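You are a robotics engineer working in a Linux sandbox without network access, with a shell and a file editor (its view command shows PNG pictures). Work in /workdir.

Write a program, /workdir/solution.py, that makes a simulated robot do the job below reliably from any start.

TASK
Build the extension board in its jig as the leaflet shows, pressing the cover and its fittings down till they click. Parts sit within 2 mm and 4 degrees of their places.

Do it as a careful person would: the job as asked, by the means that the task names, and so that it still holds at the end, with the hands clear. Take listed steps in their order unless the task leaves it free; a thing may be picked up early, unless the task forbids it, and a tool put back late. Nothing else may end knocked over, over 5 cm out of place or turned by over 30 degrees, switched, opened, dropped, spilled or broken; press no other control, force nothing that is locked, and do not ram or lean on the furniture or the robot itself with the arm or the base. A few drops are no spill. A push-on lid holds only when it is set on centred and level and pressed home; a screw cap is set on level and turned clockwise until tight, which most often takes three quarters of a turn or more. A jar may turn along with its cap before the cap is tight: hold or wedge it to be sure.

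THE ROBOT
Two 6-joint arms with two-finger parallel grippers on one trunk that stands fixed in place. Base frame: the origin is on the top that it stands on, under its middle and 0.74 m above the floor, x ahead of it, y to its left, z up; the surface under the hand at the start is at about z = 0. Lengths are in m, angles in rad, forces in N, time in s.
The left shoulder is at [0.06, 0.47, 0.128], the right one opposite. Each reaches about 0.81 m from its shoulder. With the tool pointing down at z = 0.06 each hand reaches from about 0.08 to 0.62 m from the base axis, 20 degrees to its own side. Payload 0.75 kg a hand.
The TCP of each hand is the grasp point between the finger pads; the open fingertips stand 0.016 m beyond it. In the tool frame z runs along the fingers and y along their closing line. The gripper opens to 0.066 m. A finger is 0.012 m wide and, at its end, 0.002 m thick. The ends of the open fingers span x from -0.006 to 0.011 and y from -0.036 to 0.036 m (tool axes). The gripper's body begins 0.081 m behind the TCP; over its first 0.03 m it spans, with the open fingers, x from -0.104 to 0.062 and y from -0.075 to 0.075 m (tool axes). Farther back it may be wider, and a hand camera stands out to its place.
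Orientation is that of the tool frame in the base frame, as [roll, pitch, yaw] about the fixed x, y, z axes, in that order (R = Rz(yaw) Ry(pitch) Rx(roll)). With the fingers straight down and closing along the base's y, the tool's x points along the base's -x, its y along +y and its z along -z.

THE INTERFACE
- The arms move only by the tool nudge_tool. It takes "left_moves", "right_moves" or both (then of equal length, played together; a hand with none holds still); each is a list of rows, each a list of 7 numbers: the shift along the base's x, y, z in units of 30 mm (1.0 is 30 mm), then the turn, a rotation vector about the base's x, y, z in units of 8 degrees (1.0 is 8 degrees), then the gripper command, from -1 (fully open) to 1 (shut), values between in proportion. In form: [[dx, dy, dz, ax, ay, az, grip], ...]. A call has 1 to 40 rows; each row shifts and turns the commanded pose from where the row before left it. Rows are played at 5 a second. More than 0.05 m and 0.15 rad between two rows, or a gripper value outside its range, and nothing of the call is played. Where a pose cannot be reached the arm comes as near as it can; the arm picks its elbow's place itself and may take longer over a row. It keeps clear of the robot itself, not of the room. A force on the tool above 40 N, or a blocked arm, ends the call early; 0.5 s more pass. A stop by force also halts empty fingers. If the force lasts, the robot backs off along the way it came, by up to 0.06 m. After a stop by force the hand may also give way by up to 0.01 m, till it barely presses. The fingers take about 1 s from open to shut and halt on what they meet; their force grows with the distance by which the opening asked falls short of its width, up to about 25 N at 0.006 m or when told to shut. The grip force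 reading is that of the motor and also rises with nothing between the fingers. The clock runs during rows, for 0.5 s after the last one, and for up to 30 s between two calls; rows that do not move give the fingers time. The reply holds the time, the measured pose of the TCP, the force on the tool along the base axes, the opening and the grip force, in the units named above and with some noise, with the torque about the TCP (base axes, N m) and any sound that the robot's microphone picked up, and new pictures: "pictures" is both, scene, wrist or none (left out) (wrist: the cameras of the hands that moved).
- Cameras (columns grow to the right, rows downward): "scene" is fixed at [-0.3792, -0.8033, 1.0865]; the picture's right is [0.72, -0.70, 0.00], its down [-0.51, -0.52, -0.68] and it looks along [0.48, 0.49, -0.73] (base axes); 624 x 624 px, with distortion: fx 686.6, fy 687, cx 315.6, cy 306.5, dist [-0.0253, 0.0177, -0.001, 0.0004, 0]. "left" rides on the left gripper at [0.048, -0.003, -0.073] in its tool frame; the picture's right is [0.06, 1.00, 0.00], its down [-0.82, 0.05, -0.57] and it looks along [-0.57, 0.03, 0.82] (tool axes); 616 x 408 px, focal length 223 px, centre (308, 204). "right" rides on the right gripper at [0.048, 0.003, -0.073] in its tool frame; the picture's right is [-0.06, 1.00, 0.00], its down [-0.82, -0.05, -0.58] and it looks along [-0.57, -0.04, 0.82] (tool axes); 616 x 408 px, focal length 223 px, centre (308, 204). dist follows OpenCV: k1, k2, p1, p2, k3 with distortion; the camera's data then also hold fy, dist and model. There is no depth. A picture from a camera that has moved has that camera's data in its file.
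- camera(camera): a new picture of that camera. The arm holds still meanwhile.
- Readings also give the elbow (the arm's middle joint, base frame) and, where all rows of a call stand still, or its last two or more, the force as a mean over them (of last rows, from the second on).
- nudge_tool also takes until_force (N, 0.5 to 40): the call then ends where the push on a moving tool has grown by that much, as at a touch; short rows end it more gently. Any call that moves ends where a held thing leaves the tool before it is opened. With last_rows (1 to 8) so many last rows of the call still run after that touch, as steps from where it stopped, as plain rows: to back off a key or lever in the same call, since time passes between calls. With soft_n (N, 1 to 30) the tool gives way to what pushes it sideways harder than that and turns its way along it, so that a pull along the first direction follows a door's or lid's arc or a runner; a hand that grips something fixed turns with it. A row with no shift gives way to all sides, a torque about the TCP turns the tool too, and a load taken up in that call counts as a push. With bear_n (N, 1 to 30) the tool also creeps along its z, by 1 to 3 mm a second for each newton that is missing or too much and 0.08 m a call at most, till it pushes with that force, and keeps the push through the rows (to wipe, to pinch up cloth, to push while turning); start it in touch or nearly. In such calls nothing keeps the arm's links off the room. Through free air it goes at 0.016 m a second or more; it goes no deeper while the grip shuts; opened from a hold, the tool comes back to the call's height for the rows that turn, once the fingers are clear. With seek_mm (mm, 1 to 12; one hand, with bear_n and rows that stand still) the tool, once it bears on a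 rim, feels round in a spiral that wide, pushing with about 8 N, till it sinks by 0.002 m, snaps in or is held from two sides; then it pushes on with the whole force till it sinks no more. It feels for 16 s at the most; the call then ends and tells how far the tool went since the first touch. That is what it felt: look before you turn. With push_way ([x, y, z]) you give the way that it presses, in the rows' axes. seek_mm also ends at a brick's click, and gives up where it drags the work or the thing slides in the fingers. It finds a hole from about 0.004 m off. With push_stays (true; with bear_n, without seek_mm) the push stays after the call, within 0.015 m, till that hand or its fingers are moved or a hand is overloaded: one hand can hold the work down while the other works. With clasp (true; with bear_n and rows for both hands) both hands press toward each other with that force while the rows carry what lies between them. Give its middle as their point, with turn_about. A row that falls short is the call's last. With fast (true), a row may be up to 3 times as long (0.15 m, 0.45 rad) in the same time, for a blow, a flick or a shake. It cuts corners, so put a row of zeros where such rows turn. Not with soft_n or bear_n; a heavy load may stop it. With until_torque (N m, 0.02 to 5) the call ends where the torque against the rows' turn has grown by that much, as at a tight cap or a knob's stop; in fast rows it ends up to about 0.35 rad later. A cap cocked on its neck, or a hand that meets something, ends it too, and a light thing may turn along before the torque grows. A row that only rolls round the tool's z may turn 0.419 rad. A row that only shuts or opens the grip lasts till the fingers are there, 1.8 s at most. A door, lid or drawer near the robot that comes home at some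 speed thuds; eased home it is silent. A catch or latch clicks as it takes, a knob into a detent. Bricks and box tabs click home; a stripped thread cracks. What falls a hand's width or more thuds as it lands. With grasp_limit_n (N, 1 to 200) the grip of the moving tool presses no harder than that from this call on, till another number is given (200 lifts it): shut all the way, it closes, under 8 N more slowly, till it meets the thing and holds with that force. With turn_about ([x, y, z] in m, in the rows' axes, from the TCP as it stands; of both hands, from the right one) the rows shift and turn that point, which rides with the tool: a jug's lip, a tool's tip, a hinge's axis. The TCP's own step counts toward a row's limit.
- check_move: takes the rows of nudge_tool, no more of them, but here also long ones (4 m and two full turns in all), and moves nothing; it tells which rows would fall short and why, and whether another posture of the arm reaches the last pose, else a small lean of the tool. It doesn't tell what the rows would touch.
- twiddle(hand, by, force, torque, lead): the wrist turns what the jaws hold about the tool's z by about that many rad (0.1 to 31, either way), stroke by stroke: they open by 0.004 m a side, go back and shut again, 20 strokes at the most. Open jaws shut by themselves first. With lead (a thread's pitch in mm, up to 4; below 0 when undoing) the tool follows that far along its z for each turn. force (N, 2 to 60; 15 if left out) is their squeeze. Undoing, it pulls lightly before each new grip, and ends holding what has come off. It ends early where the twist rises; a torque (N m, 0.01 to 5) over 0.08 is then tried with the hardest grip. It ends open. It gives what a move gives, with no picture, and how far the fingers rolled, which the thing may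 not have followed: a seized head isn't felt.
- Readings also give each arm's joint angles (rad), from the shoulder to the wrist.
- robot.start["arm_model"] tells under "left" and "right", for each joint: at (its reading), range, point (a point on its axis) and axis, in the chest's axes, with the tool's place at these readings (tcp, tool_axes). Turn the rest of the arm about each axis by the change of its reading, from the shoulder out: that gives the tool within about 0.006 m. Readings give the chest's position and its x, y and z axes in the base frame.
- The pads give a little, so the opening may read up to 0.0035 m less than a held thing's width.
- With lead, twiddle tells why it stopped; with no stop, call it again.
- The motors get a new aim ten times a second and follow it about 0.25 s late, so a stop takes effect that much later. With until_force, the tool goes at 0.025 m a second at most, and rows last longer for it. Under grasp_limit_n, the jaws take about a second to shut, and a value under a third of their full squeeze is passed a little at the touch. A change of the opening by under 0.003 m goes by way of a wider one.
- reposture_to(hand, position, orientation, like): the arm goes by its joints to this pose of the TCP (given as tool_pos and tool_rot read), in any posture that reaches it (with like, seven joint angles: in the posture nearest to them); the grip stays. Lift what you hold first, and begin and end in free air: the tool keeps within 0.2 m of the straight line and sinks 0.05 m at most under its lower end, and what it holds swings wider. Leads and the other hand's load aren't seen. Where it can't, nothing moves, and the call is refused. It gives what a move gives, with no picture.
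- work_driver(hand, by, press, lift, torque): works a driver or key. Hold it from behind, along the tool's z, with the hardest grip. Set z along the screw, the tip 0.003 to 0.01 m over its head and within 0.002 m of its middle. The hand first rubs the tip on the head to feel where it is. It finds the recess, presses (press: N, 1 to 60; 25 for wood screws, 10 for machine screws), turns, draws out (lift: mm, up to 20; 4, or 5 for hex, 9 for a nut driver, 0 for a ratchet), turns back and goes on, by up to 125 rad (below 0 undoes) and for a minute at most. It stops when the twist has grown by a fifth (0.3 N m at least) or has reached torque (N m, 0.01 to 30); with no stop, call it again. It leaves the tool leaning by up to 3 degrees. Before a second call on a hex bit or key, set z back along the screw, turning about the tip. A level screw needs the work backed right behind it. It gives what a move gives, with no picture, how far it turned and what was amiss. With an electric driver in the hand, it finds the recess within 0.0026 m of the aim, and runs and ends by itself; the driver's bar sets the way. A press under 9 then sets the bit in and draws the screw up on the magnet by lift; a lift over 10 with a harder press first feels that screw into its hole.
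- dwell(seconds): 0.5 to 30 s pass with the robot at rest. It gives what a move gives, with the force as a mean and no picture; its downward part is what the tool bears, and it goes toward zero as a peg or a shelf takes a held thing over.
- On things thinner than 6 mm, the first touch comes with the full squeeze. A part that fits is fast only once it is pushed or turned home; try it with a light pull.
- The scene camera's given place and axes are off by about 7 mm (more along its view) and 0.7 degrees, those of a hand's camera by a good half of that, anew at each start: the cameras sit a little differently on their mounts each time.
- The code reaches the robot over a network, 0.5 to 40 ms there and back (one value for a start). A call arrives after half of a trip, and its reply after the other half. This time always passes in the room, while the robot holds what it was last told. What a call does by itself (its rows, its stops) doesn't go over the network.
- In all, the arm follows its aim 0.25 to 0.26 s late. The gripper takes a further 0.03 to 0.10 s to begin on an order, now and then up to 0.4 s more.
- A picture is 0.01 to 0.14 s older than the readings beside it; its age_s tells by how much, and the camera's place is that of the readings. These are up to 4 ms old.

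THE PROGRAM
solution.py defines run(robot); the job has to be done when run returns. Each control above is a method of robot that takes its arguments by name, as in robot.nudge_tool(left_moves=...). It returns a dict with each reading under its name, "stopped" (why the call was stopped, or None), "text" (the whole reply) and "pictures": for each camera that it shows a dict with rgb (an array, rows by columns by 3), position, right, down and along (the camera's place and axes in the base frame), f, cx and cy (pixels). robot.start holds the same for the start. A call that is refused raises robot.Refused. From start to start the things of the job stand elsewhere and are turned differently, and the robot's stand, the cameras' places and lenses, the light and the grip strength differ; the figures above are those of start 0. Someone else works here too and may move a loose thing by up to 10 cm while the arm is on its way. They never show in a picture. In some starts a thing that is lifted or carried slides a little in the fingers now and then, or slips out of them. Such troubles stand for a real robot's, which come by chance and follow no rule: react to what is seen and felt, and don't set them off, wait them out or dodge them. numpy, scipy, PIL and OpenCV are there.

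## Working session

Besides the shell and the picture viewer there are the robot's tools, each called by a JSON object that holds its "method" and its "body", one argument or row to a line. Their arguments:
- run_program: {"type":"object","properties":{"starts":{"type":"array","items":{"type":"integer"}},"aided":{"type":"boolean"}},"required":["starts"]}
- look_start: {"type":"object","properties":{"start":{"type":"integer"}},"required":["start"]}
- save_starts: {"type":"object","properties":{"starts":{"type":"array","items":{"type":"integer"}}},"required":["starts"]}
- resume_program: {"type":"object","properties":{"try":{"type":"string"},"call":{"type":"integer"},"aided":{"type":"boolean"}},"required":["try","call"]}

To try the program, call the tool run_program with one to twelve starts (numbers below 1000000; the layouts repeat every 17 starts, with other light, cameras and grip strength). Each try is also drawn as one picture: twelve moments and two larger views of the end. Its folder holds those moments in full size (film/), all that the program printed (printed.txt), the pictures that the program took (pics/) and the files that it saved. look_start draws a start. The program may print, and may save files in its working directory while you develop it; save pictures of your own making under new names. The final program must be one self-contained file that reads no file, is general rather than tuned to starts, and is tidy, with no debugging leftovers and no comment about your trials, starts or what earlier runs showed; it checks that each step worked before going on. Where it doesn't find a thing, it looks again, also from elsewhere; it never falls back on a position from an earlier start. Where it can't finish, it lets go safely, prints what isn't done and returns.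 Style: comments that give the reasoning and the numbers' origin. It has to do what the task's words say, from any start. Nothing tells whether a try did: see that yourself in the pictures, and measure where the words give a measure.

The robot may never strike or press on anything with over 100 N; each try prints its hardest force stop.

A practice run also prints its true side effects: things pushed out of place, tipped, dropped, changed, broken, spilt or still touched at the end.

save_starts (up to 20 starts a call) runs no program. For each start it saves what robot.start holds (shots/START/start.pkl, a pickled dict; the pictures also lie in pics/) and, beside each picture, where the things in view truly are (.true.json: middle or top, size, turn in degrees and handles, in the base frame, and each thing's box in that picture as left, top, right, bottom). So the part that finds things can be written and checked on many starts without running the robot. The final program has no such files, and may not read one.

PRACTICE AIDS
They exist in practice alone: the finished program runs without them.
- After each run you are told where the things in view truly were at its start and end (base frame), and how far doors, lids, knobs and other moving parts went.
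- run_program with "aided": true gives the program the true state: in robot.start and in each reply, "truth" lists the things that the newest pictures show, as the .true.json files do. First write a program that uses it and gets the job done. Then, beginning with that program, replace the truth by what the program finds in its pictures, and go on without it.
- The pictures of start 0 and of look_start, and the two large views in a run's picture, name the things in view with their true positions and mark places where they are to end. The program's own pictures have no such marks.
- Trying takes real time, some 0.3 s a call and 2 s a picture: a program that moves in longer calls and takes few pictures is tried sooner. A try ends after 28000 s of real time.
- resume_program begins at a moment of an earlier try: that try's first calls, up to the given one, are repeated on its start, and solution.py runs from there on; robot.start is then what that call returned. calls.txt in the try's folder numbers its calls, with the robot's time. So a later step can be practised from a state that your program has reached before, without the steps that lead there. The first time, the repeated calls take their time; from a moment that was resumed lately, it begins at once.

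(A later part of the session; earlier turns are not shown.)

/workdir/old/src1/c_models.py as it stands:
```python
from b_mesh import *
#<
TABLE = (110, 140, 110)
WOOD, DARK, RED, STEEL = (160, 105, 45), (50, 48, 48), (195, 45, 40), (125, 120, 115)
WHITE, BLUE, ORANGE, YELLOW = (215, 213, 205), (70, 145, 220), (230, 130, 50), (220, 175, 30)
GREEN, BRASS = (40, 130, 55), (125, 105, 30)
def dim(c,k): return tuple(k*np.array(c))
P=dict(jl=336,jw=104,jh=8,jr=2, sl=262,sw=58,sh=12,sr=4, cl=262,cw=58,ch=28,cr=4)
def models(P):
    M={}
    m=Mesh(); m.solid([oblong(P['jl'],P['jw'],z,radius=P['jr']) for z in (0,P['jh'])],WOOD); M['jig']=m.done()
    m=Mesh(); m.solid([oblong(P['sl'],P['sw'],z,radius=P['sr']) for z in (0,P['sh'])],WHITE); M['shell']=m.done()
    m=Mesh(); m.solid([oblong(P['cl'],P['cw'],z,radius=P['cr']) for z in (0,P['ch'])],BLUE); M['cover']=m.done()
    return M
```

```bash
cd /workdir && cat src/h_room.py src/j_lookout.py
```

```text
from g_calibration import *
#<
# ---------------------------------------------------------------------------------------------
# The room as boxes, the hand as points, and the choice of grasps and ways that keep them apart.
# ---------------------------------------------------------------------------------------------

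NEAR = 20       # mm beyond which an obstacle is of no concern
CRUISE = 40     # least height of a travelling hand: over any loose part, wherever it was put
LET_GO = 6      # mm by which the fingers open to leave a part in its place
# What stands of the robot on the table, as (x, y, radius, height): the mast, and for each arm its
# base plate and column.
FIXTURES = ((0, 0, 58, 110), (-25, 0, 57, 600),
            (40, 470, 108, 24), (60, 470, 72, 180), (40, -470, 108, 24), (60, -470, 72, 180))


class Thing:
    """One object with its best known pose."""

    def __init__(self, rest, T):
        self.kind, self.rest, self.T = rest.kind, rest, T
        self.sighting = None     # the best one: (arm, joint angles, pose in the camera)
        self.distance = np.inf   # from which that was taken
        self.merit = 0           # how well it has matched at best
        self.lead = 0            # by how much its present turn has matched better than any other
        self.seat = None         # its pose in the jig's frame, once it is built in


def box_points(low, high, spacing):
    """Points on the edges and faces of a box."""
    axes = [np.linspace(a, b, int((b - a) / spacing) + 2) for a, b in zip(low, high)]
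    points = np.stack(np.meshgrid(*axes), -1).reshape(-1, 3)
    return points[((points == low) | (points == high)).any(1)]


# The gripper's rail, its two camera brackets and the wrist, within the stated outline.
GRIPPER = np.vstack([box_points(low, high, 22) for low, high in (
    ((-28, -76, -111), (28, 76, -66)), ((-104, -26, -125), (64, 26, -72)), ((-45, -45, -230), (45, 45, -125)))])


def hand_points(gap):
    points = [GRIPPER]
    for side, (mesh, place) in zip(FINGERS, finger_body(gap)):
        root, tip = carry(place, mesh.faces[0][0][::-1]), carry(place, mesh.faces[-1][0])
        for share in (0, 0.07, 0.14, 0.22, 0.31, 0.42, 0.55, 0.75, 1):
            ring = tip + share * (root - tip)
            points += [ring, (ring + np.roll(ring, 1, 0)) / 2]
        points.append(carriage_corners(gap, side))
    return np.vstack(points)


def load_points(kind):
    return box_points(kind.mesh.low, kind.mesh.high, 14)


class Room:
    def __init__(self):
        self.things = []

    @staticmethod
    def holds(points, margin=0):
        """Whether these points lie on the stretch of table that the arms serve."""
        return (np.abs(points[:, 0] - 320) < 350 + margin) & (np.abs(points[:, 1]) < 740 + margin)

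    def loose(self, kind):
        return [thing for thing in self.things if thing.kind is kind and thing.seat is None]

    def built(self):
        return [thing for thing in self.things if thing.seat is not None]

    def height(self, points, kind):
        """The height at which a part's foot would rest at these points."""
        height = np.zeros(len(points))
        for thing in self.things if kind.radius < 100 and kind.grips else ():
            if thing.kind in (STAND, BLOCK) or thing.kind in (JIG, SHELL, COVER) and thing.seat is not None:
                low, high = thing.kind.mesh.blocks[0]
                local = carry(inv(thing.T), points[:, :3])[:, :2]
                over = ((local > low[:2]) & (local < high[:2])).all(1)
                sunk = (SLOT if thing.kind is STAND and kind in STRIPS.values()
                        else kind.depth if thing.kind is BLOCK and kind.turns == ROUND else 0)
                height[over] = np.maximum(height[over], thing.T[2, 3] + high[2] - sunk)
        return height

    def obstacles(self, skip=()):
        """Boxes, some with rounded upright edges: (pose of the middle, half size, rounding)."""
        boxes = [(flat(x, y), (0, 0, height), radius) for x, y, radius, height in FIXTURES]
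        for thing in self.things:
            if thing.kind is LEAFLET:  # its leaning face and its prop, 8 mm thicker than they are
                face = thing.T @ pose(turn=rot(-X * LEAFLET_LEAN))
                boxes += [(face @ pose((0, 5, 153)), (218, 13, 161), 0),
                          (thing.T @ pose((0, 140, 0)), (218, 61, 150), 0)]
            elif thing not in skip:
                boxes += [(thing.T @ pose((low + high) / 2), (high - low) / 2, 0)
                          for low, high in thing.kind.mesh.blocks]
        return Obstacles(boxes)


class Obstacles:
    def __init__(self, boxes):
        poses, self.halves, self.roundings = (np.array(column, float) for column in zip(*boxes))
        self.turns, self.middles = poses[:, :3, :3], poses[:, :3, 3]
        self.extents = np.einsum("bij,bj->bi", np.abs(self.turns), self.halves) + NEAR + self.roundings[:, None]

    def gaps(self, points):
        """The points' least distance from the table and from each box near them."""
        gaps, low, high = [points[:, 2].min()], points.min(0), points.max(0)
        for b in np.flatnonzero(((self.middles - self.extents < high) & (self.middles + self.extents > low)).all(1)):
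            near = points[(np.abs(points - self.middles[b]) < self.extents[b]).all(1)]
            if len(near):
                out = np.abs((near - self.middles[b]) @ self.turns[b]) - self.halves[b]
                side = (np.hypot(*np.maximum(out[:, :2], 0).T) + np.minimum(out[:, :2].max(1), 0)
                        - self.roundings[b])
                out = np.c_[side, out[:, 2]]
                gaps.append((np.hypot(*np.maximum(out, 0).T) + np.minimum(out.max(1), 0)).min())
        return np.array(gaps)

    def crowding(self, points):
        """A cost that is slight for gaps over 4 mm and grows steeply as they close."""
        return np.exp(np.minimum((2 - self.gaps(points)) / 1.2, 12)).sum()


def raised(T, height):
    return pose(Z * height) @ T


def joint_path(arm, corners):
    """Joint angles through these postures, in rows of at most 25 mm and 0.11 rad."""
    path = []
    for a, b in zip(corners, corners[1:]):
        poses = [arm.tool_at(a + share * (b - a)) for share in np.linspace(0, 1, 5)]
        steps = np.array([to_twist(inv(p) @ q) for p, q in zip(poses, poses[1:])])
        count = int(4 * max(np.linalg.norm(steps[:, :3], axis=1).max() / 25,
                            np.linalg.norm(steps[:, 3:], axis=1).max() / 0.11)) + 1
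        path += [a + (b - a) * k / count for k in range(1, count + 1)]
    return path


def plan_way(arm, goal, obstacles, points):
    """The shortest of many ways to a pose that keeps `points` of the tool 15 mm off everything."""
    start, end, random = arm.tool, arm.joints(goal), np.random.default_rng(0)

    def clearance(path):
        cloud = np.vstack([carry(arm.tool_at(q), points) for q in path])
        return min(obstacles.gaps(cloud).min(), cloud[:, 2].min() - CRUISE + 15)

    wanted = min(15, clearance([arm.q, end]) - 2)
    ways = [[arm.q, end]]
    for rise in np.arange(0, 200, 12):
        level = min(start[2, 3], goal[2, 3]) + rise
        up, down = (arm.joints(arm.within_reach(raised(T, max(level - T[2, 3], 0)))) for T in (start, goal))
        up[5] = arm.q[5] + wrap(up[5] - arm.q[5])
        ways.append([arm.q, up, down, end])
        for _ in range(12):
            # Detours, with the wrist's roll done early, late or at a spot where a long part has room.
            waist = (up[0] + down[0]) / 2 + random.uniform(-1, 1) * (abs(up[0] - down[0]) / 2 + 0.3)
            place = arm.shoulder * [1, 1, 0] + rot(Z * waist) @ [random.uniform(190, 520), 0, level]
            via = arm.joints(arm.within_reach(pose(place, DOWN)))
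            rolls = [np.r_[via[:5], up[5] + share * (down[5] - up[5])]
                     for share in np.sort(np.clip(random.uniform(-0.7, 1.7, 2), 0, 1))]
            ways.append([arm.q, up, *rolls, down, end])

    def length(corners):
        return np.linalg.norm(np.diff([arm.tool_at(q)[:3, 3] for q in corners], axis=0) * [1, 1, 2], axis=1).sum()

    best = (-np.inf, None)
    for corners in sorted(ways, key=length):
        path = joint_path(arm, corners)
        room = clearance(path)
        if room >= wanted:
            return path
        best = max(best, (room, path), key=lambda entry: entry[0])
    if best[0] < min(wanted, 3):
        raise Setback(f"the {arm.hand} arm has no clear way")
    return best[1]


class Grasp:
    """One way to hold a part: `tool` is the tool's pose in the part's frame."""

    def __init__(self, kind, turn, width, lean, slide):
        self.width, self.cost = width, (lean / (12 * DEG)) ** 2 + (slide / 35) ** 2
        tips = kind.grip_at + X * slide + Z * 5 * abs(np.sin(lean))  # a leaning tip's corner hangs lower
        self.tool = pose(tips, rot(Z * turn) @ rot(Y * lean) @ DOWN) @ pose(-FINGERTIP)


def grasps_of(kind):
    slides = np.array([0, -0.5, 0.5, -1, 1]) * kind.slide if kind.slide else [0]
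    return [Grasp(kind, turn + flip, width, lean * DEG, slide) for turn, width in kind.grips
            for flip in (0, np.pi) for lean in range(-36, 37, 6) for slide in slides]


def strain(arm, T):
    """A cost for working near a joint's end, here and 30 mm higher; infinite out of reach."""
    spare = min(arm.spare(T), arm.spare(raised(T, 30)))
    return np.inf if spare < 0.03 else 0.06 / spare


def plan_transfer(arms, thing, targets, obstacles):
    """The best (cost, arm, grasp, opening, target) to bring a thing to one of `targets`."""
    options = []
    for arm, grasp in itertools.product(arms, grasps_of(thing.kind)):
        cost = grasp.cost + strain(arm, thing.T @ grasp.tool)
        if cost < np.inf:
            options += [(cost + strain(arm, T @ grasp.tool), arm, grasp, T) for T in targets]
    best = (np.inf,)
    for cost, arm, grasp, T in sorted(options, key=lambda option: option[0]):
        if cost >= best[0]:
            break
        cost += obstacles.crowding(carry(raised(T, 2.5 * thing.kind.clicks) @ grasp.tool, hand_points(grasp.width + LET_GO)))
        for extra, penalty in ((12, 0), (7, 0.7)):
            opening = min(grasp.width + extra, WIDEST)
            total = cost + penalty + obstacles.crowding(carry(thing.T @ grasp.tool, hand_points(opening)))
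            if total < best[0]:
                best = (total, arm, grasp, opening, T)
    return best
from i_search import *
#<
LOG = []  #dev
# ---------------------------------------------------------------------------------------------
# Keeping track: every picture confirms, moves, adds or removes things, and adds to the calibration.
# ---------------------------------------------------------------------------------------------

def about_middle(rest, angle):
    """The change of a thing's pose that turns it on the spot."""
    return inv(rest.T) @ flat(0, 0, 0, angle) @ rest.T


class Lookout:
    def __init__(self, arms, room):
        self.arms, self.room, self.calibration = arms, room, Calibration(arms)
        self.jig = None

    def calibrate(self, view, fit, landmark):
        self.calibration.add(view, fit, landmark)
        for thing in self.room.things:
            if thing.sighting:
                self.put_down(thing)
            elif thing.seat is not None:
                thing.T = self.calibration.jig @ thing.seat
            elif thing is self.jig:
                thing.T = self.calibration.jig
        for arm in self.arms:
            arm.carry_along()

    def put_down(self, thing):
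        """Sets a thing's pose from its sighting, sliding it along the line of sight onto its support."""
        arm, q, seen = thing.sighting
        camera = arm.tool_at(q) @ arm.mount
        T, eye = camera @ seen, camera[:3, 3]
        if thing.rest.upright:
            middle = carry(T, Z * min(thing.kind.top, 20))
            foot = self.room.height(T[None, :3, 3], thing.kind)[0]
            shift = (middle - eye) * (foot - T[2, 3]) / (middle - eye)[2]
            T = flat(*(T[:3, 3] + shift), yaw_of(T))
        thing.T = T

    def see_fingers(self, arm):
        view, seen = arm.view(fingers=True), inv(arm.mount)
        fit = fit_body(view, finger_body(arm.gap), seen, 2 * self.calibration.doubt(view, seen, "fingers"))
        if fit.quality > 0.45:
            self.calibrate(view, fit, "fingers")

    def fit_near(self, search, rest, T):
        """Fits the edges of a thing that the search has placed at T, right to within 3 px."""
        view, kind = search.view, rest.kind
        seen, A = inv(view.camera) @ T, adjoint(inv(rest.T))
        level = rest.upright and (T @ inv(rest.T))[2, 3] < 1
        give = (0.2, 0.2) if level else (2, 1) if rest.upright else (3, 10)  # in height and in tilt
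        turn = 1 if kind.turns == ROUND and rest.upright else 20
        doubt = 2 * self.calibration.doubt(view, seen) + A @ spread((30, 30, give[0]), (give[1], give[1], turn)) @ A.T
        points = carry(inv(rest.T), rest.probes)
        points = points[view.shows(view.project(carry(seen, points))) | (np.arange(PROBES) % 20 == 0)]
        J = np.transpose([(view.project(carry(seen @ from_twist(step), points))
                           - view.project(carry(seen, points))).ravel() / 1e-4 for step in 1e-4 * np.eye(6)])
        slack = max(3, 1.5 * view.f / np.linalg.norm(seen[:3, 3]))
        doubt = np.linalg.inv(np.linalg.inv(doubt) + J.T @ J / len(points) / slack ** 2)
        return fit_body(view, kind.body, seen, (doubt + doubt.T) / 2, search.scene)

    def best_turn(self, search, rest, T, lead=0):
        """Of the turns that leave a thing's outline alike, the fit of the best and its lead."""
        kind = rest.kind
        count = (4 if kind is SOCKET and abs(rest.T[2, 2]) > 0.9
                 else 2 if kind in (JIG, SHELL, COVER, SWITCH) and rest.upright else 1)
        fits = [self.fit_near(search, rest, T @ about_middle(rest, 2 * np.pi * k / count)) for k in range(count)]
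        merits = [fit.quality * np.sqrt(fit.count) for fit in fits] + [0]
        merits[0] += lead
        return fits[np.argmax(merits[:-1])], np.diff(sorted(merits))[-1]

    def adopt(self, search, thing, fit):
        view, kind = search.view, thing.kind
        thing.distance = np.linalg.norm(fit.T[:3, 3])
        if kind is JIG:
            self.calibrate(view, fit, "jig")
            return
        thing.sighting = view.arm, view.q, fit.T
        self.put_down(thing)
        if (kind.radius > 28 and kind not in STRIPS.values() and kind is not LEAFLET and thing.rest.upright
                and thing.T[2, 3] < 1 and fit.quality > 0.45 and fit.count > 40):
            self.calibrate(view, fit, "table")

    def convincing(self, search, kind, score, fit):
        """Limits lie between the values of true things and of what they can be mistaken for."""
        if kind in STRIPS.values():  # thin, and its brass glints
            return fit.quality > 0.12 and score + fit.quality > (0.62 if kind is STRIPS["black"] else 0.5)
        return fit.quality > {JIG: 0.35, FUSE: 0.45, BLOCK: 0.4}.get(kind, 0.3) and score + fit.quality > 0.8

    def check(self, search, thing, closely):
        """Looks for a known thing near its place. It is forgotten if that place is plainly empty."""
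        view, rest, kind = search.view, thing.rest, thing.kind
        place, seen = rest.place(thing.T)[None], inv(view.camera) @ thing.T
        in_sight, clear = search.pixels(rest, place)[1][0, :PROBES].mean(), command(view.camera, place, rest.radius)[0]
        if in_sight > 0.2 and clear > 0:
            error = np.sqrt(np.trace(self.calibration.doubt(view, seen, "jig")[:3, :3])) if self.jig else 20
            within = min(6 + 1.5 * error + thing.distance / 80, 40)
            score, share, T = search.locate(rest, min(0.8 * in_sight, 0.6), thing.T, within)
            log = ['check', kind.name, score, share, T, None]; LOG.append(log)  #dev
            shift = np.linalg.norm((T - thing.T)[:3, 3]) if score > 0.2 else np.inf
            if shift < 2.5 * within:
                found = inv(view.camera) @ T
                if shift < 5 and score > 0.4:
                    seen = found
                if share > 0.3 and (closely or shift > 8 or score < 0.4 or kind.radius > 100
                                    or np.linalg.norm(found[:3, 3]) < 0.85 * thing.distance):
                    fit, lead = self.best_turn(search, rest, T, thing.lead)
                    log[5] = (fit.quality, fit.count, lead)  #dev
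                    if self.convincing(search, kind, score, fit):
                        seen, thing.lead, thing.merit = fit.T, lead, max(thing.merit, score + fit.quality)
                        self.adopt(search, thing, fit)
                    elif fit.quality < 0.3 and score < 0.5:
                        shift = np.inf
            if shift >= 2.5 * within and in_sight > 0.7 and clear > 0.7 and kind is not JIG:
                probes = carry(seen @ inv(rest.T), rest.probes)
                if (view.cast(search.scene, view.project(probes))[1] > probes[:, 2] - 12).mean() > 0.8:
                    log[0] = 'lost'  #dev
                    self.room.things.remove(thing)
                    return
        search.explain([(kind.mesh, seen)])

    def discover(self, search, rest):
        """Looks for a thing that is not known yet, and tells whether one was found."""
        kind, tried = rest.kind, []
        least_share = 0.3 if kind is LEAFLET else 0.5 if kind.radius > 100 else 0.75
        for _ in range(3):
            score, share, T = search.locate(rest, least_share, tried=tried)
            if score < 0.25:
                break
            tried.append(T)
            if share < least_share:
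                continue
            fit, lead = self.best_turn(search, rest, T)
            log = ['reject', kind.name, score, share, T, (fit.quality, fit.count, lead)]; LOG.append(log)  #dev
            # One more than there should be is either one that has been moved, or the truer find.
            known = self.room.loose(kind) + [thing for thing in self.room.built() if thing.kind is kind]
            welcome = len(known) < COUNTS[kind] or any(
                np.linalg.norm((thing.T - T)[:2, 3]) < 130 or thing.merit < score + fit.quality
                for thing in self.room.loose(kind))
            if welcome and self.convincing(search, kind, score, fit) and (kind is not JIG or lead > 1):
                log[0] = 'new'  #dev
                thing = Thing(rest, search.view.camera @ fit.T)
                thing.lead, thing.merit = lead, score + fit.quality
                self.room.things.append(thing)
                if kind is JIG:
                    self.jig, self.calibration.state[24:] = thing, (*thing.T[:2, 3], yaw_of(thing.T))
                self.adopt(search, thing, fit)
                search.explain([(kind.mesh, fit.T)])
                return True
        return False

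    def register(self, view):
        """Fits the jig with all that is built into it. Their poses then hold for this part of the room."""
        built, seen = self.room.built(), inv(view.camera) @ self.calibration.jig
        fit = fit_body(view, [(thing.kind.mesh, thing.seat) for thing in built], seen,
                       2 * self.calibration.doubt(view, seen, "jig"), self.scene(view, built))
        trace('reg', fit.quality, fit.count, tw(inv(seen) @ fit.T))  #dev
        if fit.quality < 0.3 or fit.count < 40:
            return False
        self.calibrate(view, fit, "jig")
        for thing in built:
            thing.T = view.camera @ fit.T @ thing.seat
        return True

    def scene(self, view, without):
        return [(thing.kind.mesh, inv(view.camera) @ thing.T) for thing in self.room.things if thing not in without]

    def see_in_hand(self, view):
        """Corrects the held part's pose in the tool. Only a much better match counts as a slide."""
        arm = view.arm
        thing, in_tool = arm.held
        seen, A = inv(arm.mount) @ in_tool, adjoint(inv(in_tool) @ pose(FINGERTIP))
        held, slid = (fit_body(view, thing.kind.body, seen, A @ doubt @ A.T, self.scene(view, [thing]))
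                      for doubt in (spread((0.5, 0.3, 0.2), (0.2, 0.3, 0.6)), spread((3, 0.4, 3), (0.5, 5, 0.8))))
        trace('hand', held.quality, slid.quality, held.count, tw(inv(seen) @ held.T), tw(inv(seen) @ slid.T), arm.gap)  #dev
        if slid.quality > max(held.quality + 0.1, 0.3):
            trace('EV slid')  #dev
            arm.held = thing, arm.mount @ slid.T
        elif held.quality > 0.25:
            arm.held = thing, arm.mount @ held.T
        arm.carry_along()

    def observe(self, view, target=None):
        search = Search(view, self.room)
        if self.room.built():
            if command(view.camera, self.jig.T[None, :3, 3], JIG.radius) > 0:
                self.register(view)
            search.explain([(thing.kind.mesh, inv(view.camera) @ thing.T) for thing in self.room.built()])
        for kind in SOUGHT:
            for thing in self.room.loose(kind):
                self.check(search, thing, thing is target)
            for _ in range(COUNTS[kind] - sum(thing.kind is kind for thing in self.room.built())):
                if kind is JIG and self.jig or not self.discover(search, rests_of(kind)[0]):
                    break
        for entry in LOG: trace(*entry[:4], entry[4] is not None and entry[4][:3, 3], entry[5])  #dev
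        LOG.clear()  #dev
        return search
```

```bash
cd /workdir && cat src/c_models.py src/i_search.py
```

```text
from b_mesh import *
#<
# ---------------------------------------------------------------------------------------------
# The things of the job. Each frame lies in the middle of the foot. On the board, x runs from the
# inlet to the far end and y away from the robot, as in the leaflet's view from above. Sizes are
# the parts' own, in mm. Colours are those of level faces beside a table that looks like TABLE.
# ---------------------------------------------------------------------------------------------

TABLE, WOOD, DARK = np.array([110, 140, 110]), np.array([160, 105, 52]), np.array([50, 48, 46])
WHITE, BLUE, RED = np.array([250, 248, 232]), np.array([84, 168, 235]), np.array([205, 52, 42])
GREEN, BRASS, STEEL = np.array([55, 150, 75]), np.array([110, 85, 22]), np.array([140, 155, 132])
ORANGE, YELLOW = np.array([245, 133, 45]), np.array([230, 185, 37])

JIG_TOP, SHELL_TOP, COVER_TOP = 10, 22, 50   # heights over the table once assembled
RECESS, SLOT = 8, 7                          # depth of the shell's channels and of the stand's slots
CHANNELS = {"red": -16, "green": 0, "black": 16}
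WINDOWS = (-39, 7, 53, 99)
STRIP_COLOURS = {"red": RED, "green": GREEN, "black": DARK}
TABS = {"red": -46, "green": 0, "black": 46}
LEAFLET_LEAN = 30 * DEG


def jig_mesh():
    m, top = Mesh(), JIG_TOP
    label = m.mark(oblong(50, 12, top, -70, -44.2), RED)
    m.solid([oblong(329, 109.6, z, radius=2.6) for z in (0, top)], WOOD, [label])
    m.box(14, 24, top, top + 5.5, RED, -155.3)
    stop = ((top, 0), (top + 4, 0), (top + 8, 3))  # height, and set-back of the chamfered inner side
    for x, side in itertools.product((-108, 108), (-1, 1)):
        m.solid([oblong(24, 10 - c, z, x, side * (34.7 + c / 2)) for z, c in stop], DARK)
    for end, y, width in ((1, 0, 40), (-1, -21, 12), (-1, 21, 12)):
        m.solid([oblong(10 - c, width, z, end * (136.7 + c / 2), y) for z, c in stop], DARK)
    return m.done()


def shell_mesh():
    m = Mesh()
    holes = [m.pit(oblong(19.8, 33.4, 12, -92), RECESS, 0.8 * WHITE, 0.7 * WHITE)]
    for name, y in CHANNELS.items():
        holes.append(m.pit(oblong(177.4, 6.4, 12, 30, y), RECESS, 0.8 * WHITE, 0.58 * WHITE))
        holes.append(m.mark(oblong(9, 9, 12, -67.1, y), STRIP_COLOURS[name]))
    m.solid([oblong(262, 58, z, radius=3.2) for z in (0, 12)], WHITE, holes)
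    m.box(3, 21.6, 2, 12, DARK, -132.5)
    for x, y in itertools.product((-124.7, 124.7), (-22.1, 22.1)):
        m.solid([circle(r, z, x, y, 8) for r, z in ((2.8, 12), (2.8, 18.5), (1, 22))], WHITE)
    return m.done()


def cover_mesh():
    m = Mesh()
    holes = [oblong(35.2, 39.3, 28, x) for x in WINDOWS] + [oblong(15.2, 23.2, 28, -79)]
    holes += [circle(4.5, 28, -109, 13.5), circle(5.5, 28, -109, -13.5)]
    m.solid([oblong(262, 58, z, radius=3.4) for z in (0, 28)], BLUE,
            [m.pit(hole, 4, 0.5 * BLUE) for hole in holes])
    m.pit(oblong(252, 50, 24), 23.9, 0.25 * BLUE, 0.45 * TABLE)
    return m.done()


def strip_mesh(name):
    m = Mesh()
    m.box(176, 5.3, 0, 8, STRIP_COLOURS[name])
    m.box(174, 2.6, 8, 10.5, BRASS)
    for x in WINDOWS:
        m.box(9.5, 6, 8, 13.3, BRASS, x - 30)
    m.box(16, 8, 8, 23, STRIP_COLOURS[name], TABS[name])
    return m.done()


def terminal_mesh():
    m = Mesh()
    screws = [m.mark(circle(3, 19, x, y, 10), 1.45 * BRASS) for x in (-4.5, 4.5) for y in (-10, 0, 10)]
    m.solid([oblong(18, 32, z) for z in (0, 19)], ORANGE, screws)
    return m.done()


def socket_mesh():
    m = Mesh()
    holes = [m.mark(circle(r, 19, x, y, 12), 0.7 * DARK)
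             for r, x, y in ((3.9, 0, 11.2), (2.9, -9.5, -11), (2.9, 9.5, -11))]
    m.box(34, 38, 0, 11, 0.6 * WHITE)
    m.solid([oblong(39.6, 45.6, z, radius=2.5) for z in (11, 19)], WHITE, holes)
    return m.done()


def switch_mesh():
    m = Mesh()
    m.box(14, 22, 0, 11, DARK)
    m.box(19, 28, 11, 18.8, DARK)
    rocker = oblong(13, 20.7, 20.8)
    rocker[:, 2] += 1.2 * np.sign(rocker[:, 1])
    m.solid([oblong(13, 20.7, 18.8), rocker], RED)
    return m.done()


def turned_mesh(stem, head, colour):
    m = Mesh()
    m.solid([circle(stem, z) for z in (0, head[0][1])], STEEL)
    m.solid([circle(r, z) for r, z in head], colour)
    return m.done()


def stand_mesh():
    m = Mesh()
    slots = [m.pit(oblong(179.4, 7.2, 12, 0, y), SLOT, 0.7 * WOOD, 0.45 * WOOD) for y in (-33, 0, 33)]
    m.solid([oblong(200, 100, z, radius=3) for z in (0, 12)], WOOD, slots)
    return m.done()


def block_mesh():
    m = Mesh()
    holes = [m.mark(circle(5, 14, x, 0, 12), 0.25 * WOOD) for x in (-22, 22)]
    m.solid([oblong(90, 40, z, radius=3) for z in (0, 14)], WOOD, holes)
    return m.done()


def leaflet_mesh():
    """The easel's face with its two large drawings. Its frame lies in the middle of the front edge."""
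    m = Mesh()

    def leaning(outline):
        return np.array([[x, y * np.sin(LEAFLET_LEAN), y * np.cos(LEAFLET_LEAN)] for x, y, *_ in outline])

    jigs = leaning(oblong(181, 62, 0, 102, 47)), leaning([(-175, 60), (-52, 13), (-20, 36), (-150, 86)])
    boards = leaning(oblong(146, 35, 0, 102, 47)), leaning([(-152, 60), (-56, 27), (-41, 41), (-142, 79)])
    for jig, board in zip(jigs, boards):
        m.face(jig, 0.75 * WOOD, [m.mark(board, 0.7 * BLUE)])
    m.face(leaning(oblong(420, 306, 0, 0, 153)), 0.85 * WHITE, jigs)
    return m.done()


def finger_mesh(side):
    """A finger's blade in the tool's frame, with the inner side of its tip at y = 0."""
    m, rings = Mesh(), []
    for z, front, back, inner, outer in ((-43, 20.4, -22.3, 5.9, 27.5), (15, 9.0, -0.9, -0.1, 1.7)):
        ring = np.array([[front, outer, z], [back, outer, z], [back, inner, z], [front, inner, z]])
        rings.append((ring * [1, side, 1])[::side])
    m.solid(rings, 0.6 * DARK)
    m.done().sharp[:] = False  # its dark faces cannot be told apart: only the outline is of use
    return m


FINGERS = {side: finger_mesh(side) for side in (1, -1)}
FINGERTIP = np.array([4.0, 0, 15.5])  # midway between the middles of both tips, in the tool's frame


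class Kind:
    """What is known about one sort of thing.

    grips: (turn of the closing line from the part's y, width there); grip_at: where the fingertips
    go; slide: how far along x the grip may be moved; turns: turns about z that leave it the same;
    depth: how far it goes into its place; clicks: whether it has to be pressed home.
    """

    def __init__(self, name, mesh, grips=(), grip_at=(0, 0, 0), slide=0, turns=1, depth=0, clicks=False):
        self.name, self.mesh, self.grips, self.grip_at = name, mesh, grips, np.array(grip_at, float)
        self.slide, self.turns, self.depth, self.clicks = slide, turns, depth, clicks
        self.body = [(mesh, np.eye(4))]
        self.top = mesh.high[2]
        self.radius = np.linalg.norm(np.maximum(mesh.high, -mesh.low)[:2])


QUARTER = np.pi / 2
ROUND = 12  # a round part is tried at this many turns
JIG, LEAFLET = Kind("jig", jig_mesh()), Kind("leaflet", leaflet_mesh())
STAND, BLOCK = Kind("strip stand", stand_mesh(), turns=2), Kind("small parts stand", block_mesh(), turns=2)
# The fingertips stay 1 to 3 mm over whatever the part comes to rest in.
SHELL = Kind("shell", shell_mesh(), [(0, 58)], (0, 0, 3), slide=40, depth=8)
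COVER = Kind("cover", cover_mesh(), [(0, 58)], (0, 0, 11), slide=40, depth=10, clicks=True)
STRIPS = {name: Kind(name + " strip", strip_mesh(name), [(0, 8)], (TABS[name], 0, 14.5),
                     turns=1 if TABS[name] else 2, depth=RECESS) for name in CHANNELS}
TERMINAL = Kind("terminal block", terminal_mesh(), [(0, 32), (QUARTER, 18)], (0, 0, 9.5),
                turns=2, depth=RECESS)
SOCKET = Kind("socket", socket_mesh(), [(0, 46), (QUARTER, 40)], (0, 0, 11), depth=11, clicks=True)
SWITCH = Kind("switch", switch_mesh(), [(0, 28), (QUARTER, 19)], (0, 0, 11), depth=11, clicks=True)
LENS = Kind("pilot lens", turned_mesh(3.8, ((6, 9), (6, 18), (4, 20.7)), YELLOW),
            [(k * np.pi / 6, 12) for k in range(6)], (0, 0, 9), turns=ROUND, depth=9, clicks=True)
FUSE = Kind("fuse holder", turned_mesh(4.8, ((7, 9), (7, 21.3)), DARK),
            [(k * np.pi / 6, 14) for k in range(6)], (0, 0, 9), turns=ROUND, depth=9, clicks=True)

# The leaflet's steps in their order: each part with its place in the jig's frame.
STEPS = ([(SHELL, flat(0, 0, JIG_TOP))]
         + [(STRIPS[name], flat(30, y, SHELL_TOP - RECESS)) for name, y in CHANNELS.items()]
         + [(TERMINAL, flat(-92, 0, SHELL_TOP - RECESS)), (COVER, flat(0, 0, SHELL_TOP))]
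         + [(kind, flat(x, y, COVER_TOP - kind.depth)) for kind, x, y in
            [(SOCKET, x, 0) for x in WINDOWS] + [(SWITCH, -79, 0), (LENS, -109, 13.5), (FUSE, -109, -13.5)]])
# Large things are sought first, so that no piece of them is taken for a small one.
SOUGHT = (LEAFLET, JIG, STAND, COVER, SHELL, BLOCK, SOCKET, TERMINAL, *STRIPS.values(), SWITCH, LENS, FUSE)
COUNTS = {kind: len(WINDOWS) if kind is SOCKET else 1 for kind in SOUGHT}
from h_room import *
#<
# ---------------------------------------------------------------------------------------------
# Finding things. A pose is judged by probes: points on the thing's top, which should show its
# colours where nothing known explains them, and points round it, which should show what is known.
# ---------------------------------------------------------------------------------------------

def likeness(pixels, colour, slack=0.07, darkest=0.5, brightest=1.7):
    """1 for pixels that have this colour in some light; 0.6 where the hue is `slack` rad off."""
    scale = np.clip((pixels * colour).sum(-1) / (colour * colour).sum(-1), darkest, brightest)
    miss = ((pixels - scale[..., None] * colour) ** 2).sum(-1)
    return np.exp(-0.5 * miss / (16 + slack ** 2 * (pixels ** 2).sum(-1)))


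def command(camera, places, radius=0):
    """How well a camera makes out things at these places: 0 too far or too slanting, 1 well."""
    way = camera[:3, 3] - places[:, :3]
    distance = np.linalg.norm(way, axis=1)
    return np.clip(np.minimum((560 + radius / 2 - distance) / 160, (way[:, 2] / distance - 0.45) / 0.3), 0, 1)


class Rest:
    """One way for a thing to lie on a level surface: `T` is its pose over the point (0, 0, 0)."""

    def __init__(self, kind, turn):
        corners = kind.mesh.corners @ turn.T
        low, high = corners.min(0), corners.max(0)
        self.kind, self.upright = kind, turn[2, 2] > 0.9
        self.T = pose(-np.r_[(low + high)[:2] / 2, low[2]], turn)
        half, self.top = (high - low)[:2] / 2, (high - low)[2]
        self.radius = np.linalg.norm(half)
        # The top view is drawn as by a camera 10 m up, at about 200 pixels to its length.
        pitch = np.clip(self.radius / 100, 0.25, 0.7)
        eye = View(dict(rgb=np.zeros((1, 1, 3)), f=1e4 / pitch, cx=0.5, cy=0.5), pose(1e4 * Z, DOWN))
        grid = np.stack(np.meshgrid(*[np.arange(-h, h) for h in half / pitch + 2]), -1)
        colour, depth, owner = eye.cast([(kind.mesh, inv(eye.camera) @ self.T)], grid.reshape(-1, 2))
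        self.palette, label = np.unique(colour.round(), axis=0, return_inverse=True)
        label = label.reshape(grid.shape[:2])
        inner = ndimage.distance_transform_edt(ndimage.morphological_gradient(label, 2) == 0) * pitch
        # Probes keep off the blurred borders, and small patches of colour get more than their share.
        height = np.where(owner == 0, 1e4 - depth, np.inf)
        weight = (np.minimum(inner + pitch / 2, 3).ravel() ** 2 * np.exp(np.minimum(height, 25) / 20)
                  * (height < 85) * (likeness(colour, TABLE, 0.02, 0.3) < 0.9))
        weight /= np.sqrt(np.bincount(label.ravel(), weight) + 1e-9)[label.ravel()]
        chosen = np.searchsorted(np.cumsum(weight), (np.arange(PROBES) + 0.5) / PROBES * weight.sum())
        self.probes = carry(eye.camera, eye.rays(grid.reshape(-1, 2)[chosen]) * depth[chosen, None])
        self.labels = label.ravel()[chosen]
        # Each place round it is probed at its foot's height and at its top's: one of them is in sight.
        outline = oblong(*(2 * half + 8), 0, radius=min(half.min(), 6) + 3)
        run = np.r_[0, np.cumsum(np.linalg.norm(outline - np.roll(outline, -1, 0), axis=1))]
        ring = np.transpose([np.interp(np.arange(RING) / RING * run[-1], run, np.r_[c, c[0]]) for c in outline.T])
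        self.points = np.vstack([self.probes, ring, ring + Z * min(self.top, 30)])

    def place(self, T):
        """(x, y, z, yaw) of the spot that the thing lies on at pose T."""
        spot = T @ inv(self.T)
        return np.r_[spot[:3, 3], yaw_of(spot)]


PROBES, RING = 80, 24


@functools.cache
def rests_of(kind):
    """Upright first, then the ways in which a part may have fallen. Long ones don't stand on end."""
    turns = [0 * X]
    if kind.grips:
        turns += [X * QUARTER, X * np.pi]
    if kind.grips and kind.turns != ROUND:
        turns += [-X * QUARTER] + [Y * QUARTER, -Y * QUARTER] * int(kind.radius < 50)
    return [Rest(kind, rot(turn)) for turn in turns]


class Search:
    """Looks for things in one picture. `plain` is how well the known explains each pixel."""

    def __init__(self, view, room):
        self.view, self.room, self.scene = view, room, []
        self.random = np.random.default_rng(0)
        self.blind = view.hidden.copy()
        self.plain = likeness(view.rgb, TABLE.astype(np.float32), 0.033, 0.42, 1.7)
        v, u = np.nonzero((self.plain < 0.7) & ~self.blind)
        eye, feet = view.camera[:3, 3], view.ground(np.c_[u, v], 0)
        for x, y, radius, height in FIXTURES:
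            # The point of each ray, below the fixture's top, that comes nearest to its axis.
            way, off = eye[:2] - feet[:, :2], [x, y] - feet[:, :2]
            share = np.clip((way * off).sum(1) / (way * way).sum(1), 0, min(height / eye[2], 1))
            self.blind[v, u] |= np.hypot(*(off - share[:, None] * way).T) < radius + 5
        # The robot's outline is known only roughly, so whatever dark adjoins it is left out too.
        self.blind |= ndimage.binary_dilation(self.blind, iterations=12, mask=(view.rgb.max(2) < 75) & (self.plain < 0.7))
        self.spots, self.matches = np.nonzero((self.plain < 0.7) & ~self.blind), {}
        # Floor and walls lie outside the hull of the table's colour.
        table = cv2.findNonZero(cv2.erode(np.uint8((self.plain > 0.7) & ~self.blind), np.ones((7, 7))))
        self.table = np.zeros(self.blind.shape, np.uint8)
        if table is not None:
            cv2.fillConvexPoly(self.table, cv2.convexHull(table), 1)

    def match(self, colour):
        if tuple(colour) not in self.matches:
            self.matches[tuple(colour)] = likeness(self.view.rgb[self.spots], colour)
        return self.matches[tuple(colour)]

    def explain(self, items):
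        """Takes in meshes with their poses in the camera, so that only what is new stands out."""
        view, (height, width) = self.view, self.blind.shape
        self.scene = self.scene + items
        grid = np.stack(np.meshgrid(np.arange(0, width, 2), np.arange(0, height, 2)), -1) + 0.5
        corners = view.project(np.vstack([carry(T, mesh.corners) for mesh, T in items]))
        inside = ((grid > corners.min(0) - 2) & (grid < corners.max(0) + 2)).all(-1)
        if not inside.any():
            return
        colour, owner = np.tile(np.float32(TABLE), inside.shape + (1,)), np.full(inside.shape, -1)
        colour[inside], _, owner[inside] = view.cast(items, grid[inside])
        near = cv2.resize(cv2.dilate(np.uint8(owner >= 0), np.ones((5, 5))), (width, height)) > 0
        if items[0][0] is LEAFLET.mesh:  # its drawings of the parts must not be taken for them
            self.blind |= near
            return
        colour = cv2.resize(colour, (width, height))
        v, u = (index[near[self.spots]] for index in self.spots)
        for dv, du in ((0, 0), (2, 0), (-2, 0), (0, 2), (0, -2)):
            drawn = colour[np.clip(v + dv, 0, height - 1), np.clip(u + du, 0, width - 1)]
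            self.plain[v, u] = np.maximum(self.plain[v, u], likeness(view.rgb[v, u], drawn, 0.06, 0.3, 1.6))
        self.plain[v, u] = np.maximum(self.plain[v, u], view.rgb[v, u].max(1) < 35)  # deep shadow

    def pixels(self, rest, places):
        """For each place (x, y, z, yaw), the rest's points as flat pixel indices, and which show."""
        view, (x, y, z) = self.view, np.float32(rest.points.T)
        place = np.float32(places).T[..., None]
        c, s = np.cos(place[3]), np.sin(place[3])
        world = (place[0] + c * x - s * y, place[1] + s * x + c * y, place[2] + z)
        right, down, along = (row[3] + sum(a * b for a, b in zip(row, world))
                              for row in np.float32(inv(view.camera)[:3]))
        scale = np.float32(view.f) / np.maximum(along, 1)
        u, v = (np.int32(a * scale + np.float32(middle + 0.5)) for a, middle in zip((right, down), view.centre))
        shown = (u > 0) & (u < view.size[0]) & (v > 0) & (v < view.size[1])
        index = (v * view.size[0] + u) * shown
        return index, shown & ~self.blind.ravel()[index]

    def judge(self, rest, gains, places):
        """Each place's score, at most 1, and the share of its points that are in sight."""
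        index, shown = self.pixels(rest, places)
        gain = (gains[rest.labels, index[:, :PROBES]] * shown[:, :PROBES]).sum(1)
        round_it = np.where(shown, self.plain.ravel()[index], -1)[:, PROBES:].reshape(-1, 2, RING).max(1)
        clutter = np.where(round_it < 0, 0, 1 - round_it).sum(1)
        top, ring = shown[:, :PROBES].mean(1), (round_it >= 0).mean(1)
        if rest.kind is LEAFLET:  # it hides what is round it
            clutter, ring = 0, top
        return (gain / PROBES / (top + 0.1) - 0.8 * clutter / RING / (ring + 0.1)) * 1.1, np.minimum(top, ring)

    def locate(self, rest, least_share, near=None, within=8, tried=()):
        """The best place, anywhere or `within` so many mm of a pose: (score, share in sight, pose)."""
        plain, random = self.plain[self.spots], self.random
        gains = np.tile(-0.6 * self.plain, (len(rest.palette), 1, 1))
        places = [np.zeros((0, 4))]
        for label in np.unique(rest.labels):
            gain = 0.25 + 0.75 * self.match(rest.palette[label]) - plain
            gains[label][self.spots] = np.maximum(gain, -0.6)
            # Guesses put a probe on a pixel of its colour, at any turn.
            v, u = (index[(gain > 0.6) & ~self.blind[self.spots]] for index in self.spots)
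            feet = self.view.ground(np.c_[u, v], 10)
            fitting = (self.table[v, u] > 0) & self.room.holds(feet) & (command(self.view.camera, feet) > 0)
            if near is None and fitting.sum() > 5:
                probes = np.repeat(rest.probes[rest.labels == label], min(10 + fitting.sum() // 4, 25), 0)
                pick = random.choice(np.flatnonzero(fitting), len(probes))
                uv, yaw = np.c_[u[pick], v[pick]], random.uniform(-np.pi, np.pi, len(probes))
                if rest.kind is LEAFLET:  # it faces the robot
                    yaw = yaw / 6 - QUARTER
                floor = self.room.height(self.view.ground(uv, probes[:, 2:]), rest.kind)
                spot = self.view.ground(uv, (probes[:, 2] + floor)[:, None])
                spot = spot[:, 0] + 1j * spot[:, 1] - (probes[:, 0] + 1j * probes[:, 1]) * np.exp(1j * yaw)
                places.append(np.c_[spot.real, spot.imag, floor, yaw])
        if near is not None:
            places.append(rest.place(near) + random.normal(size=(400, 4)) * random.uniform(0, 1, (400, 1))
                          * [within, within, 0, 0.1])
        places, gains = np.vstack(places), gains.reshape(len(gains), -1)
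        # The best guesses breed, in ever finer steps. Unrelated ones are kept so as not to get stuck.
        for size in (0.12 * rest.radius + 2, 0.06 * rest.radius + 1.5, 0.02 * rest.radius + 1, 1, 0):
            places = places[self.room.holds(places) & (command(self.view.camera, places, rest.radius) > 0)]
            for T in tried:
                places = places[np.linalg.norm(places - rest.place(T), axis=1) > 25]
            places[:, 2] = self.room.height(places, rest.kind)
            if not len(places):
                return 0, 0, None
            score, share = self.judge(rest, gains, places)
            # Where a picture leaves the place open, as along a half-seen part, the expected one wins.
            astray = 0 if near is None else np.linalg.norm(places - rest.place(near), axis=1) / within
            order = np.argsort(2 * np.maximum(least_share + 0.05 - share, 0) + 0.04 * astray - 0.2 * share - score)
            if not size or score[order[0]] < 0.05:
                break
            cells = np.round(places[order] / [3 * size, 3 * size, np.inf, 3 * size / rest.radius])
            places = places[order[np.sort(np.unique(cells[:200], axis=0, return_index=True)[1])[:12]]]
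            # Copies turned end for end about the topmost probes keep a tab in place.
            pivot = rest.probes[rest.probes[:, 2] > rest.probes[:, 2].max() - 1, :2].mean(0) @ [1, 1j]
            shift = 2 * pivot * np.exp(1j * places[:3, 3])
            places = np.vstack([places, places[:3] + np.c_[shift.real, shift.imag, 0 * shift.real, np.pi + 0 * shift.real]])
            steps = random.normal(size=(360, 4)) * [size, size, 0, size / rest.radius]
            places = np.vstack([places, np.tile(places, (360, 1))[:360] + steps * random.uniform(0.2, 1, (360, 1))])
        return score[order[0]], share[order[0]], flat(*places[order[0]]) @ rest.T
```

```bash
cd /workdir && cat src/a_geom.py src/b_mesh.py src/g_calibration.py
```

```text
import functools
import itertools

import cv2
import numpy as np
from scipy import ndimage
from scipy.spatial.transform import Rotation

from dev import trace, tw, Logged  #dev
DEG = np.pi / 180


# ---------------------------------------------------------------------------------------------
# Poses: 4 x 4 matrices in mm. A twist is [shift in mm, rotation vector in rad].
# ---------------------------------------------------------------------------------------------

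def rot(vector):
    return cv2.Rodrigues(np.array(vector, float))[0]


def pose(place=(0, 0, 0), turn=None):
    T = np.eye(4)
    T[:3, 3] = place
    if turn is not None:
        T[:3, :3] = turn
    return T


def flat(x, y, z=0.0, yaw=0.0):
    return pose((x, y, z), rot((0, 0, yaw)))


def inv(T):
    return pose(-T[:3, :3].T @ T[:3, 3], T[:3, :3].T)


def carry(T, points):
    return np.asarray(points, float) @ T[:3, :3].T + T[:3, 3]


def rotvec(R):
    return Rotation.from_matrix(R).as_rotvec()


def from_twist(twist):
    return pose(twist[:3], rot(twist[3:6]))


def to_twist(T):
    return np.r_[T[:3, 3], rotvec(T[:3, :3])]


def adjoint(T):
    """Turns a twist given in the frame T into the same motion in T's parent frame."""
    A = np.kron(np.eye(2), T[:3, :3])
    A[:3, 3:] = np.cross(T[:3, 3], T[:3, :3], axisb=0, axisc=0)
    return A


def yaw_of(T):
    return np.arctan2(T[1, 0] - T[0, 1], T[0, 0] + T[1, 1])


def tilt_of(T):
    return np.arccos(np.clip(T[2, 2], -1, 1))


def wrap(angle):
    return (angle + np.pi) % (2 * np.pi) - np.pi


def spread(shift, turn):
    """Covariance of a twist from standard deviations in mm and degrees."""
    return np.diag(np.r_[np.broadcast_to(shift, 3), np.broadcast_to(turn, 3) * DEG] ** 2)
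from a_geom import *
#<
# ---------------------------------------------------------------------------------------------
# Meshes
# ---------------------------------------------------------------------------------------------

def oblong(length, width, z, x=0.0, y=0.0, radius=0.0):
    """A level, anticlockwise outline; rounded corners get two facets each."""
    points = []
    for quarter, (sx, sy) in enumerate(((1, 1), (-1, 1), (-1, -1), (1, -1))):
        for angle in (np.array([0, 0.5, 1]) + quarter) * np.pi / 2 if radius else [0]:
            points.append([x + sx * (length / 2 - radius) + radius * np.cos(angle),
                           y + sy * (width / 2 - radius) + radius * np.sin(angle), z])
    return np.array(points)


def circle(radius, z, x=0.0, y=0.0, sides=16):
    angles = np.arange(sides) * 2 * np.pi / sides
    radius = radius * (1 + (np.pi / sides) ** 2 / 3)  # gives the polygon the circle's area
    return np.c_[x + radius * np.cos(angles), y + radius * np.sin(angles), np.full(sides, z)]


class Mesh:
    """Convex coloured faces, some with convex holes, their edges, and a box round each solid."""

    def __init__(self):
        self.faces, self.colours, self.blocks = [], [], []

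    def face(self, outline, colour, holes=()):
        self.faces.append([np.asarray(outline, float), *holes])
        self.colours.append(colour)

    def skin(self, rings, colour):
        """Walls between outlines. Going upward they face out, going downward they line a hole."""
        for low, high in zip(rings, rings[1:]):
            for i in range(len(low)):
                self.face([low[i - 1], low[i], high[i], high[i - 1]], colour)

    def solid(self, rings, colour, holes=()):
        self.face(rings[0][::-1], colour)
        self.skin(rings, colour)
        self.face(rings[-1], colour, holes)
        self.blocks.append((np.vstack(rings).min(0), np.vstack(rings).max(0)))

    def mark(self, outline, colour):
        """A flat patch of colour. Its outline is returned, to be cut out of the face round it."""
        self.face(outline, colour)
        return outline

    def pit(self, outline, depth, wall, floor=None):
        """Lines a hole. Its outline is returned, to be cut out of the face round it."""
        self.skin([outline, outline - [0, 0, depth]], wall)
        if floor is not None:
            self.face(outline - [0, 0, depth], floor)
        return outline

    def box(self, length, width, bottom, top, colour, x=0.0, y=0.0):
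        self.solid([oblong(length, width, z, x, y) for z in (bottom, top)], colour)

    def done(self):
        self.colours = np.array(self.colours, float)
        outlines = [rings[0] for rings in self.faces]
        normals = np.array([np.cross(o, np.roll(o, -1, 0)).sum(0) for o in outlines])
        self.normals = normals / np.linalg.norm(normals, axis=1)[:, None]
        self.anchors = np.array([o[0] for o in outlines])
        rings = [ring for face in self.faces for ring in face]
        self.corners = np.vstack(rings)
        self.successors = np.vstack([np.roll(ring, -1, 0) for ring in rings])
        bounds = np.cumsum([0] + [len(ring) for ring in rings])
        spans = iter(zip(bounds, bounds[1:]))
        self.spans = [[slice(*next(spans)) for _ in face] for face in self.faces]
        self.starts = np.array([span[0].start for span in self.spans])
        shared = {}
        for f, span in enumerate(self.spans):
            for i in range(span[0].start, span[-1].stop):
                ends = (tuple(self.corners[i].round(3)), tuple(self.successors[i].round(3)))
                shared.setdefault(frozenset(ends), []).append((i, f))
        self.edges = np.array([users[0][0] for users in shared.values()])
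        self.sides = np.array([(users[0][1], users[-1][1]) for users in shared.values()])
        a, b = self.sides.T
        self.sharp = ((a == b) | ((self.normals[a] * self.normals[b]).sum(1) < 0.8)
                      | (self.colours[a] != self.colours[b]).any(1))
        self.low, self.high = self.corners.min(0), self.corners.max(0)
        return self
from f_arm import *
#<
# ---------------------------------------------------------------------------------------------
# Calibration. The hands lie degrees from where they are read, as if each joint had an offset. The
# offsets, the cameras' mounts and the jig's place are solved for together, from every sighting of
# the fingers, of the jig and of large things that lie level on the table.
# ---------------------------------------------------------------------------------------------

OFFSET_DOUBT = np.array([25, 12, 12, 60, 15, 35]) / 1000  # rad; adds up to the stated 2 to 6 degrees
MOUNT_DOUBT = np.r_[2.5, 2.5, 4.5, np.full(3, 0.3 * DEG)]  # the stated error of a hand camera
JITTER = spread(0.35, 0.15)                                # of a camera; what offsets cannot explain


class Calibration:
    def __init__(self, arms):
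        self.arms, self.mounts, self.sightings = arms, [arm.mount for arm in arms], []
        self.prior = np.r_[np.tile(np.r_[OFFSET_DOUBT, MOUNT_DOUBT], 2), 1e3, 1e3, 10] ** -2.0
        self.state, self.covariance = np.zeros(27), np.diag(1 / self.prior)

    @property
    def jig(self):
        x, y, yaw = self.state[24:]
        return flat(x, y, 0, yaw)

    def sensitivity(self, arm, q, seen, landmark):
        """The pose of a body `seen` by a camera, and the slope of its misfit with the state."""
        screws, J, first = [], np.zeros((6, 27)), 12 * self.arms.index(arm)
        J[:, first + 6:first + 12] = adjoint(inv(seen))
        if landmark == "fingers":
            return arm.mount @ seen, J
        T = arm.tool_at(q, screws) @ arm.mount @ seen
        J[:, first:first + 6] = adjoint(inv(T)) @ np.transpose(screws)
        if landmark == "jig":
            J[:2, 24:26], J[5, 26] = -self.jig[:2, :2].T, -1
        return T, J

    def doubt(self, view, seen, landmark=None):
        """How unsure the calibration leaves a body's pose in the camera, as a twist of the body."""
        J, A = self.sensitivity(view.arm, view.q, seen, landmark)[1], adjoint(inv(seen))
        return J @ self.covariance @ J.T + A @ JITTER @ A.T

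    def add(self, view, fit, landmark):
        """Takes in a fit of the "fingers", of the "jig", or of a thing on the "table"."""
        # The fit leans on its expected pose; that is taken out again, so that nothing counts twice.
        noise = np.linalg.inv(fit.information + np.linalg.inv(spread(30, 20)))
        A = adjoint(inv(fit.T))
        seen = fit.T @ from_twist(noise @ fit.gradient)
        noise += A @ JITTER @ A.T
        if landmark == "table":
            noise += spread((1e3, 1e3, 0.3), (0.2, 0.2, 1e3))
        self.sightings.append((view.arm, view.q, seen, landmark, np.linalg.inv(noise)))
        for fresh in (True, False):
            self.improve(fresh)
        view.camera = view.arm.tool_at(view.q) @ view.arm.mount

    def improve(self, fresh):
        """A Gauss-Newton step. Outliers count less; a `fresh` sighting is given its chance first."""
        normal, pull = np.diag(self.prior), self.prior * self.state * (np.arange(27) < 24)
        for sighting in self.sightings:
            arm, q, seen, landmark, weight = sighting
            T, J = self.sensitivity(arm, q, seen, landmark)
            nominal = {"fingers": np.eye(4), "jig": self.jig, "table": flat(*T[:2, 3], 0, yaw_of(T))}
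            miss = to_twist(inv(nominal[landmark]) @ T)
            if not (fresh and sighting is self.sightings[-1]):
                weight = weight / (1 + miss @ weight @ miss / 12)
            normal, pull = normal + J.T @ weight @ J, pull + J.T @ weight @ miss
        self.covariance = np.linalg.inv(normal)
        self.state -= self.covariance @ pull
        for arm, mount, values in zip(self.arms, self.mounts, self.state[:24].reshape(2, 12)):
            arm.offsets, arm.mount = values[:6].copy(), mount @ from_twist(values[6:])
```

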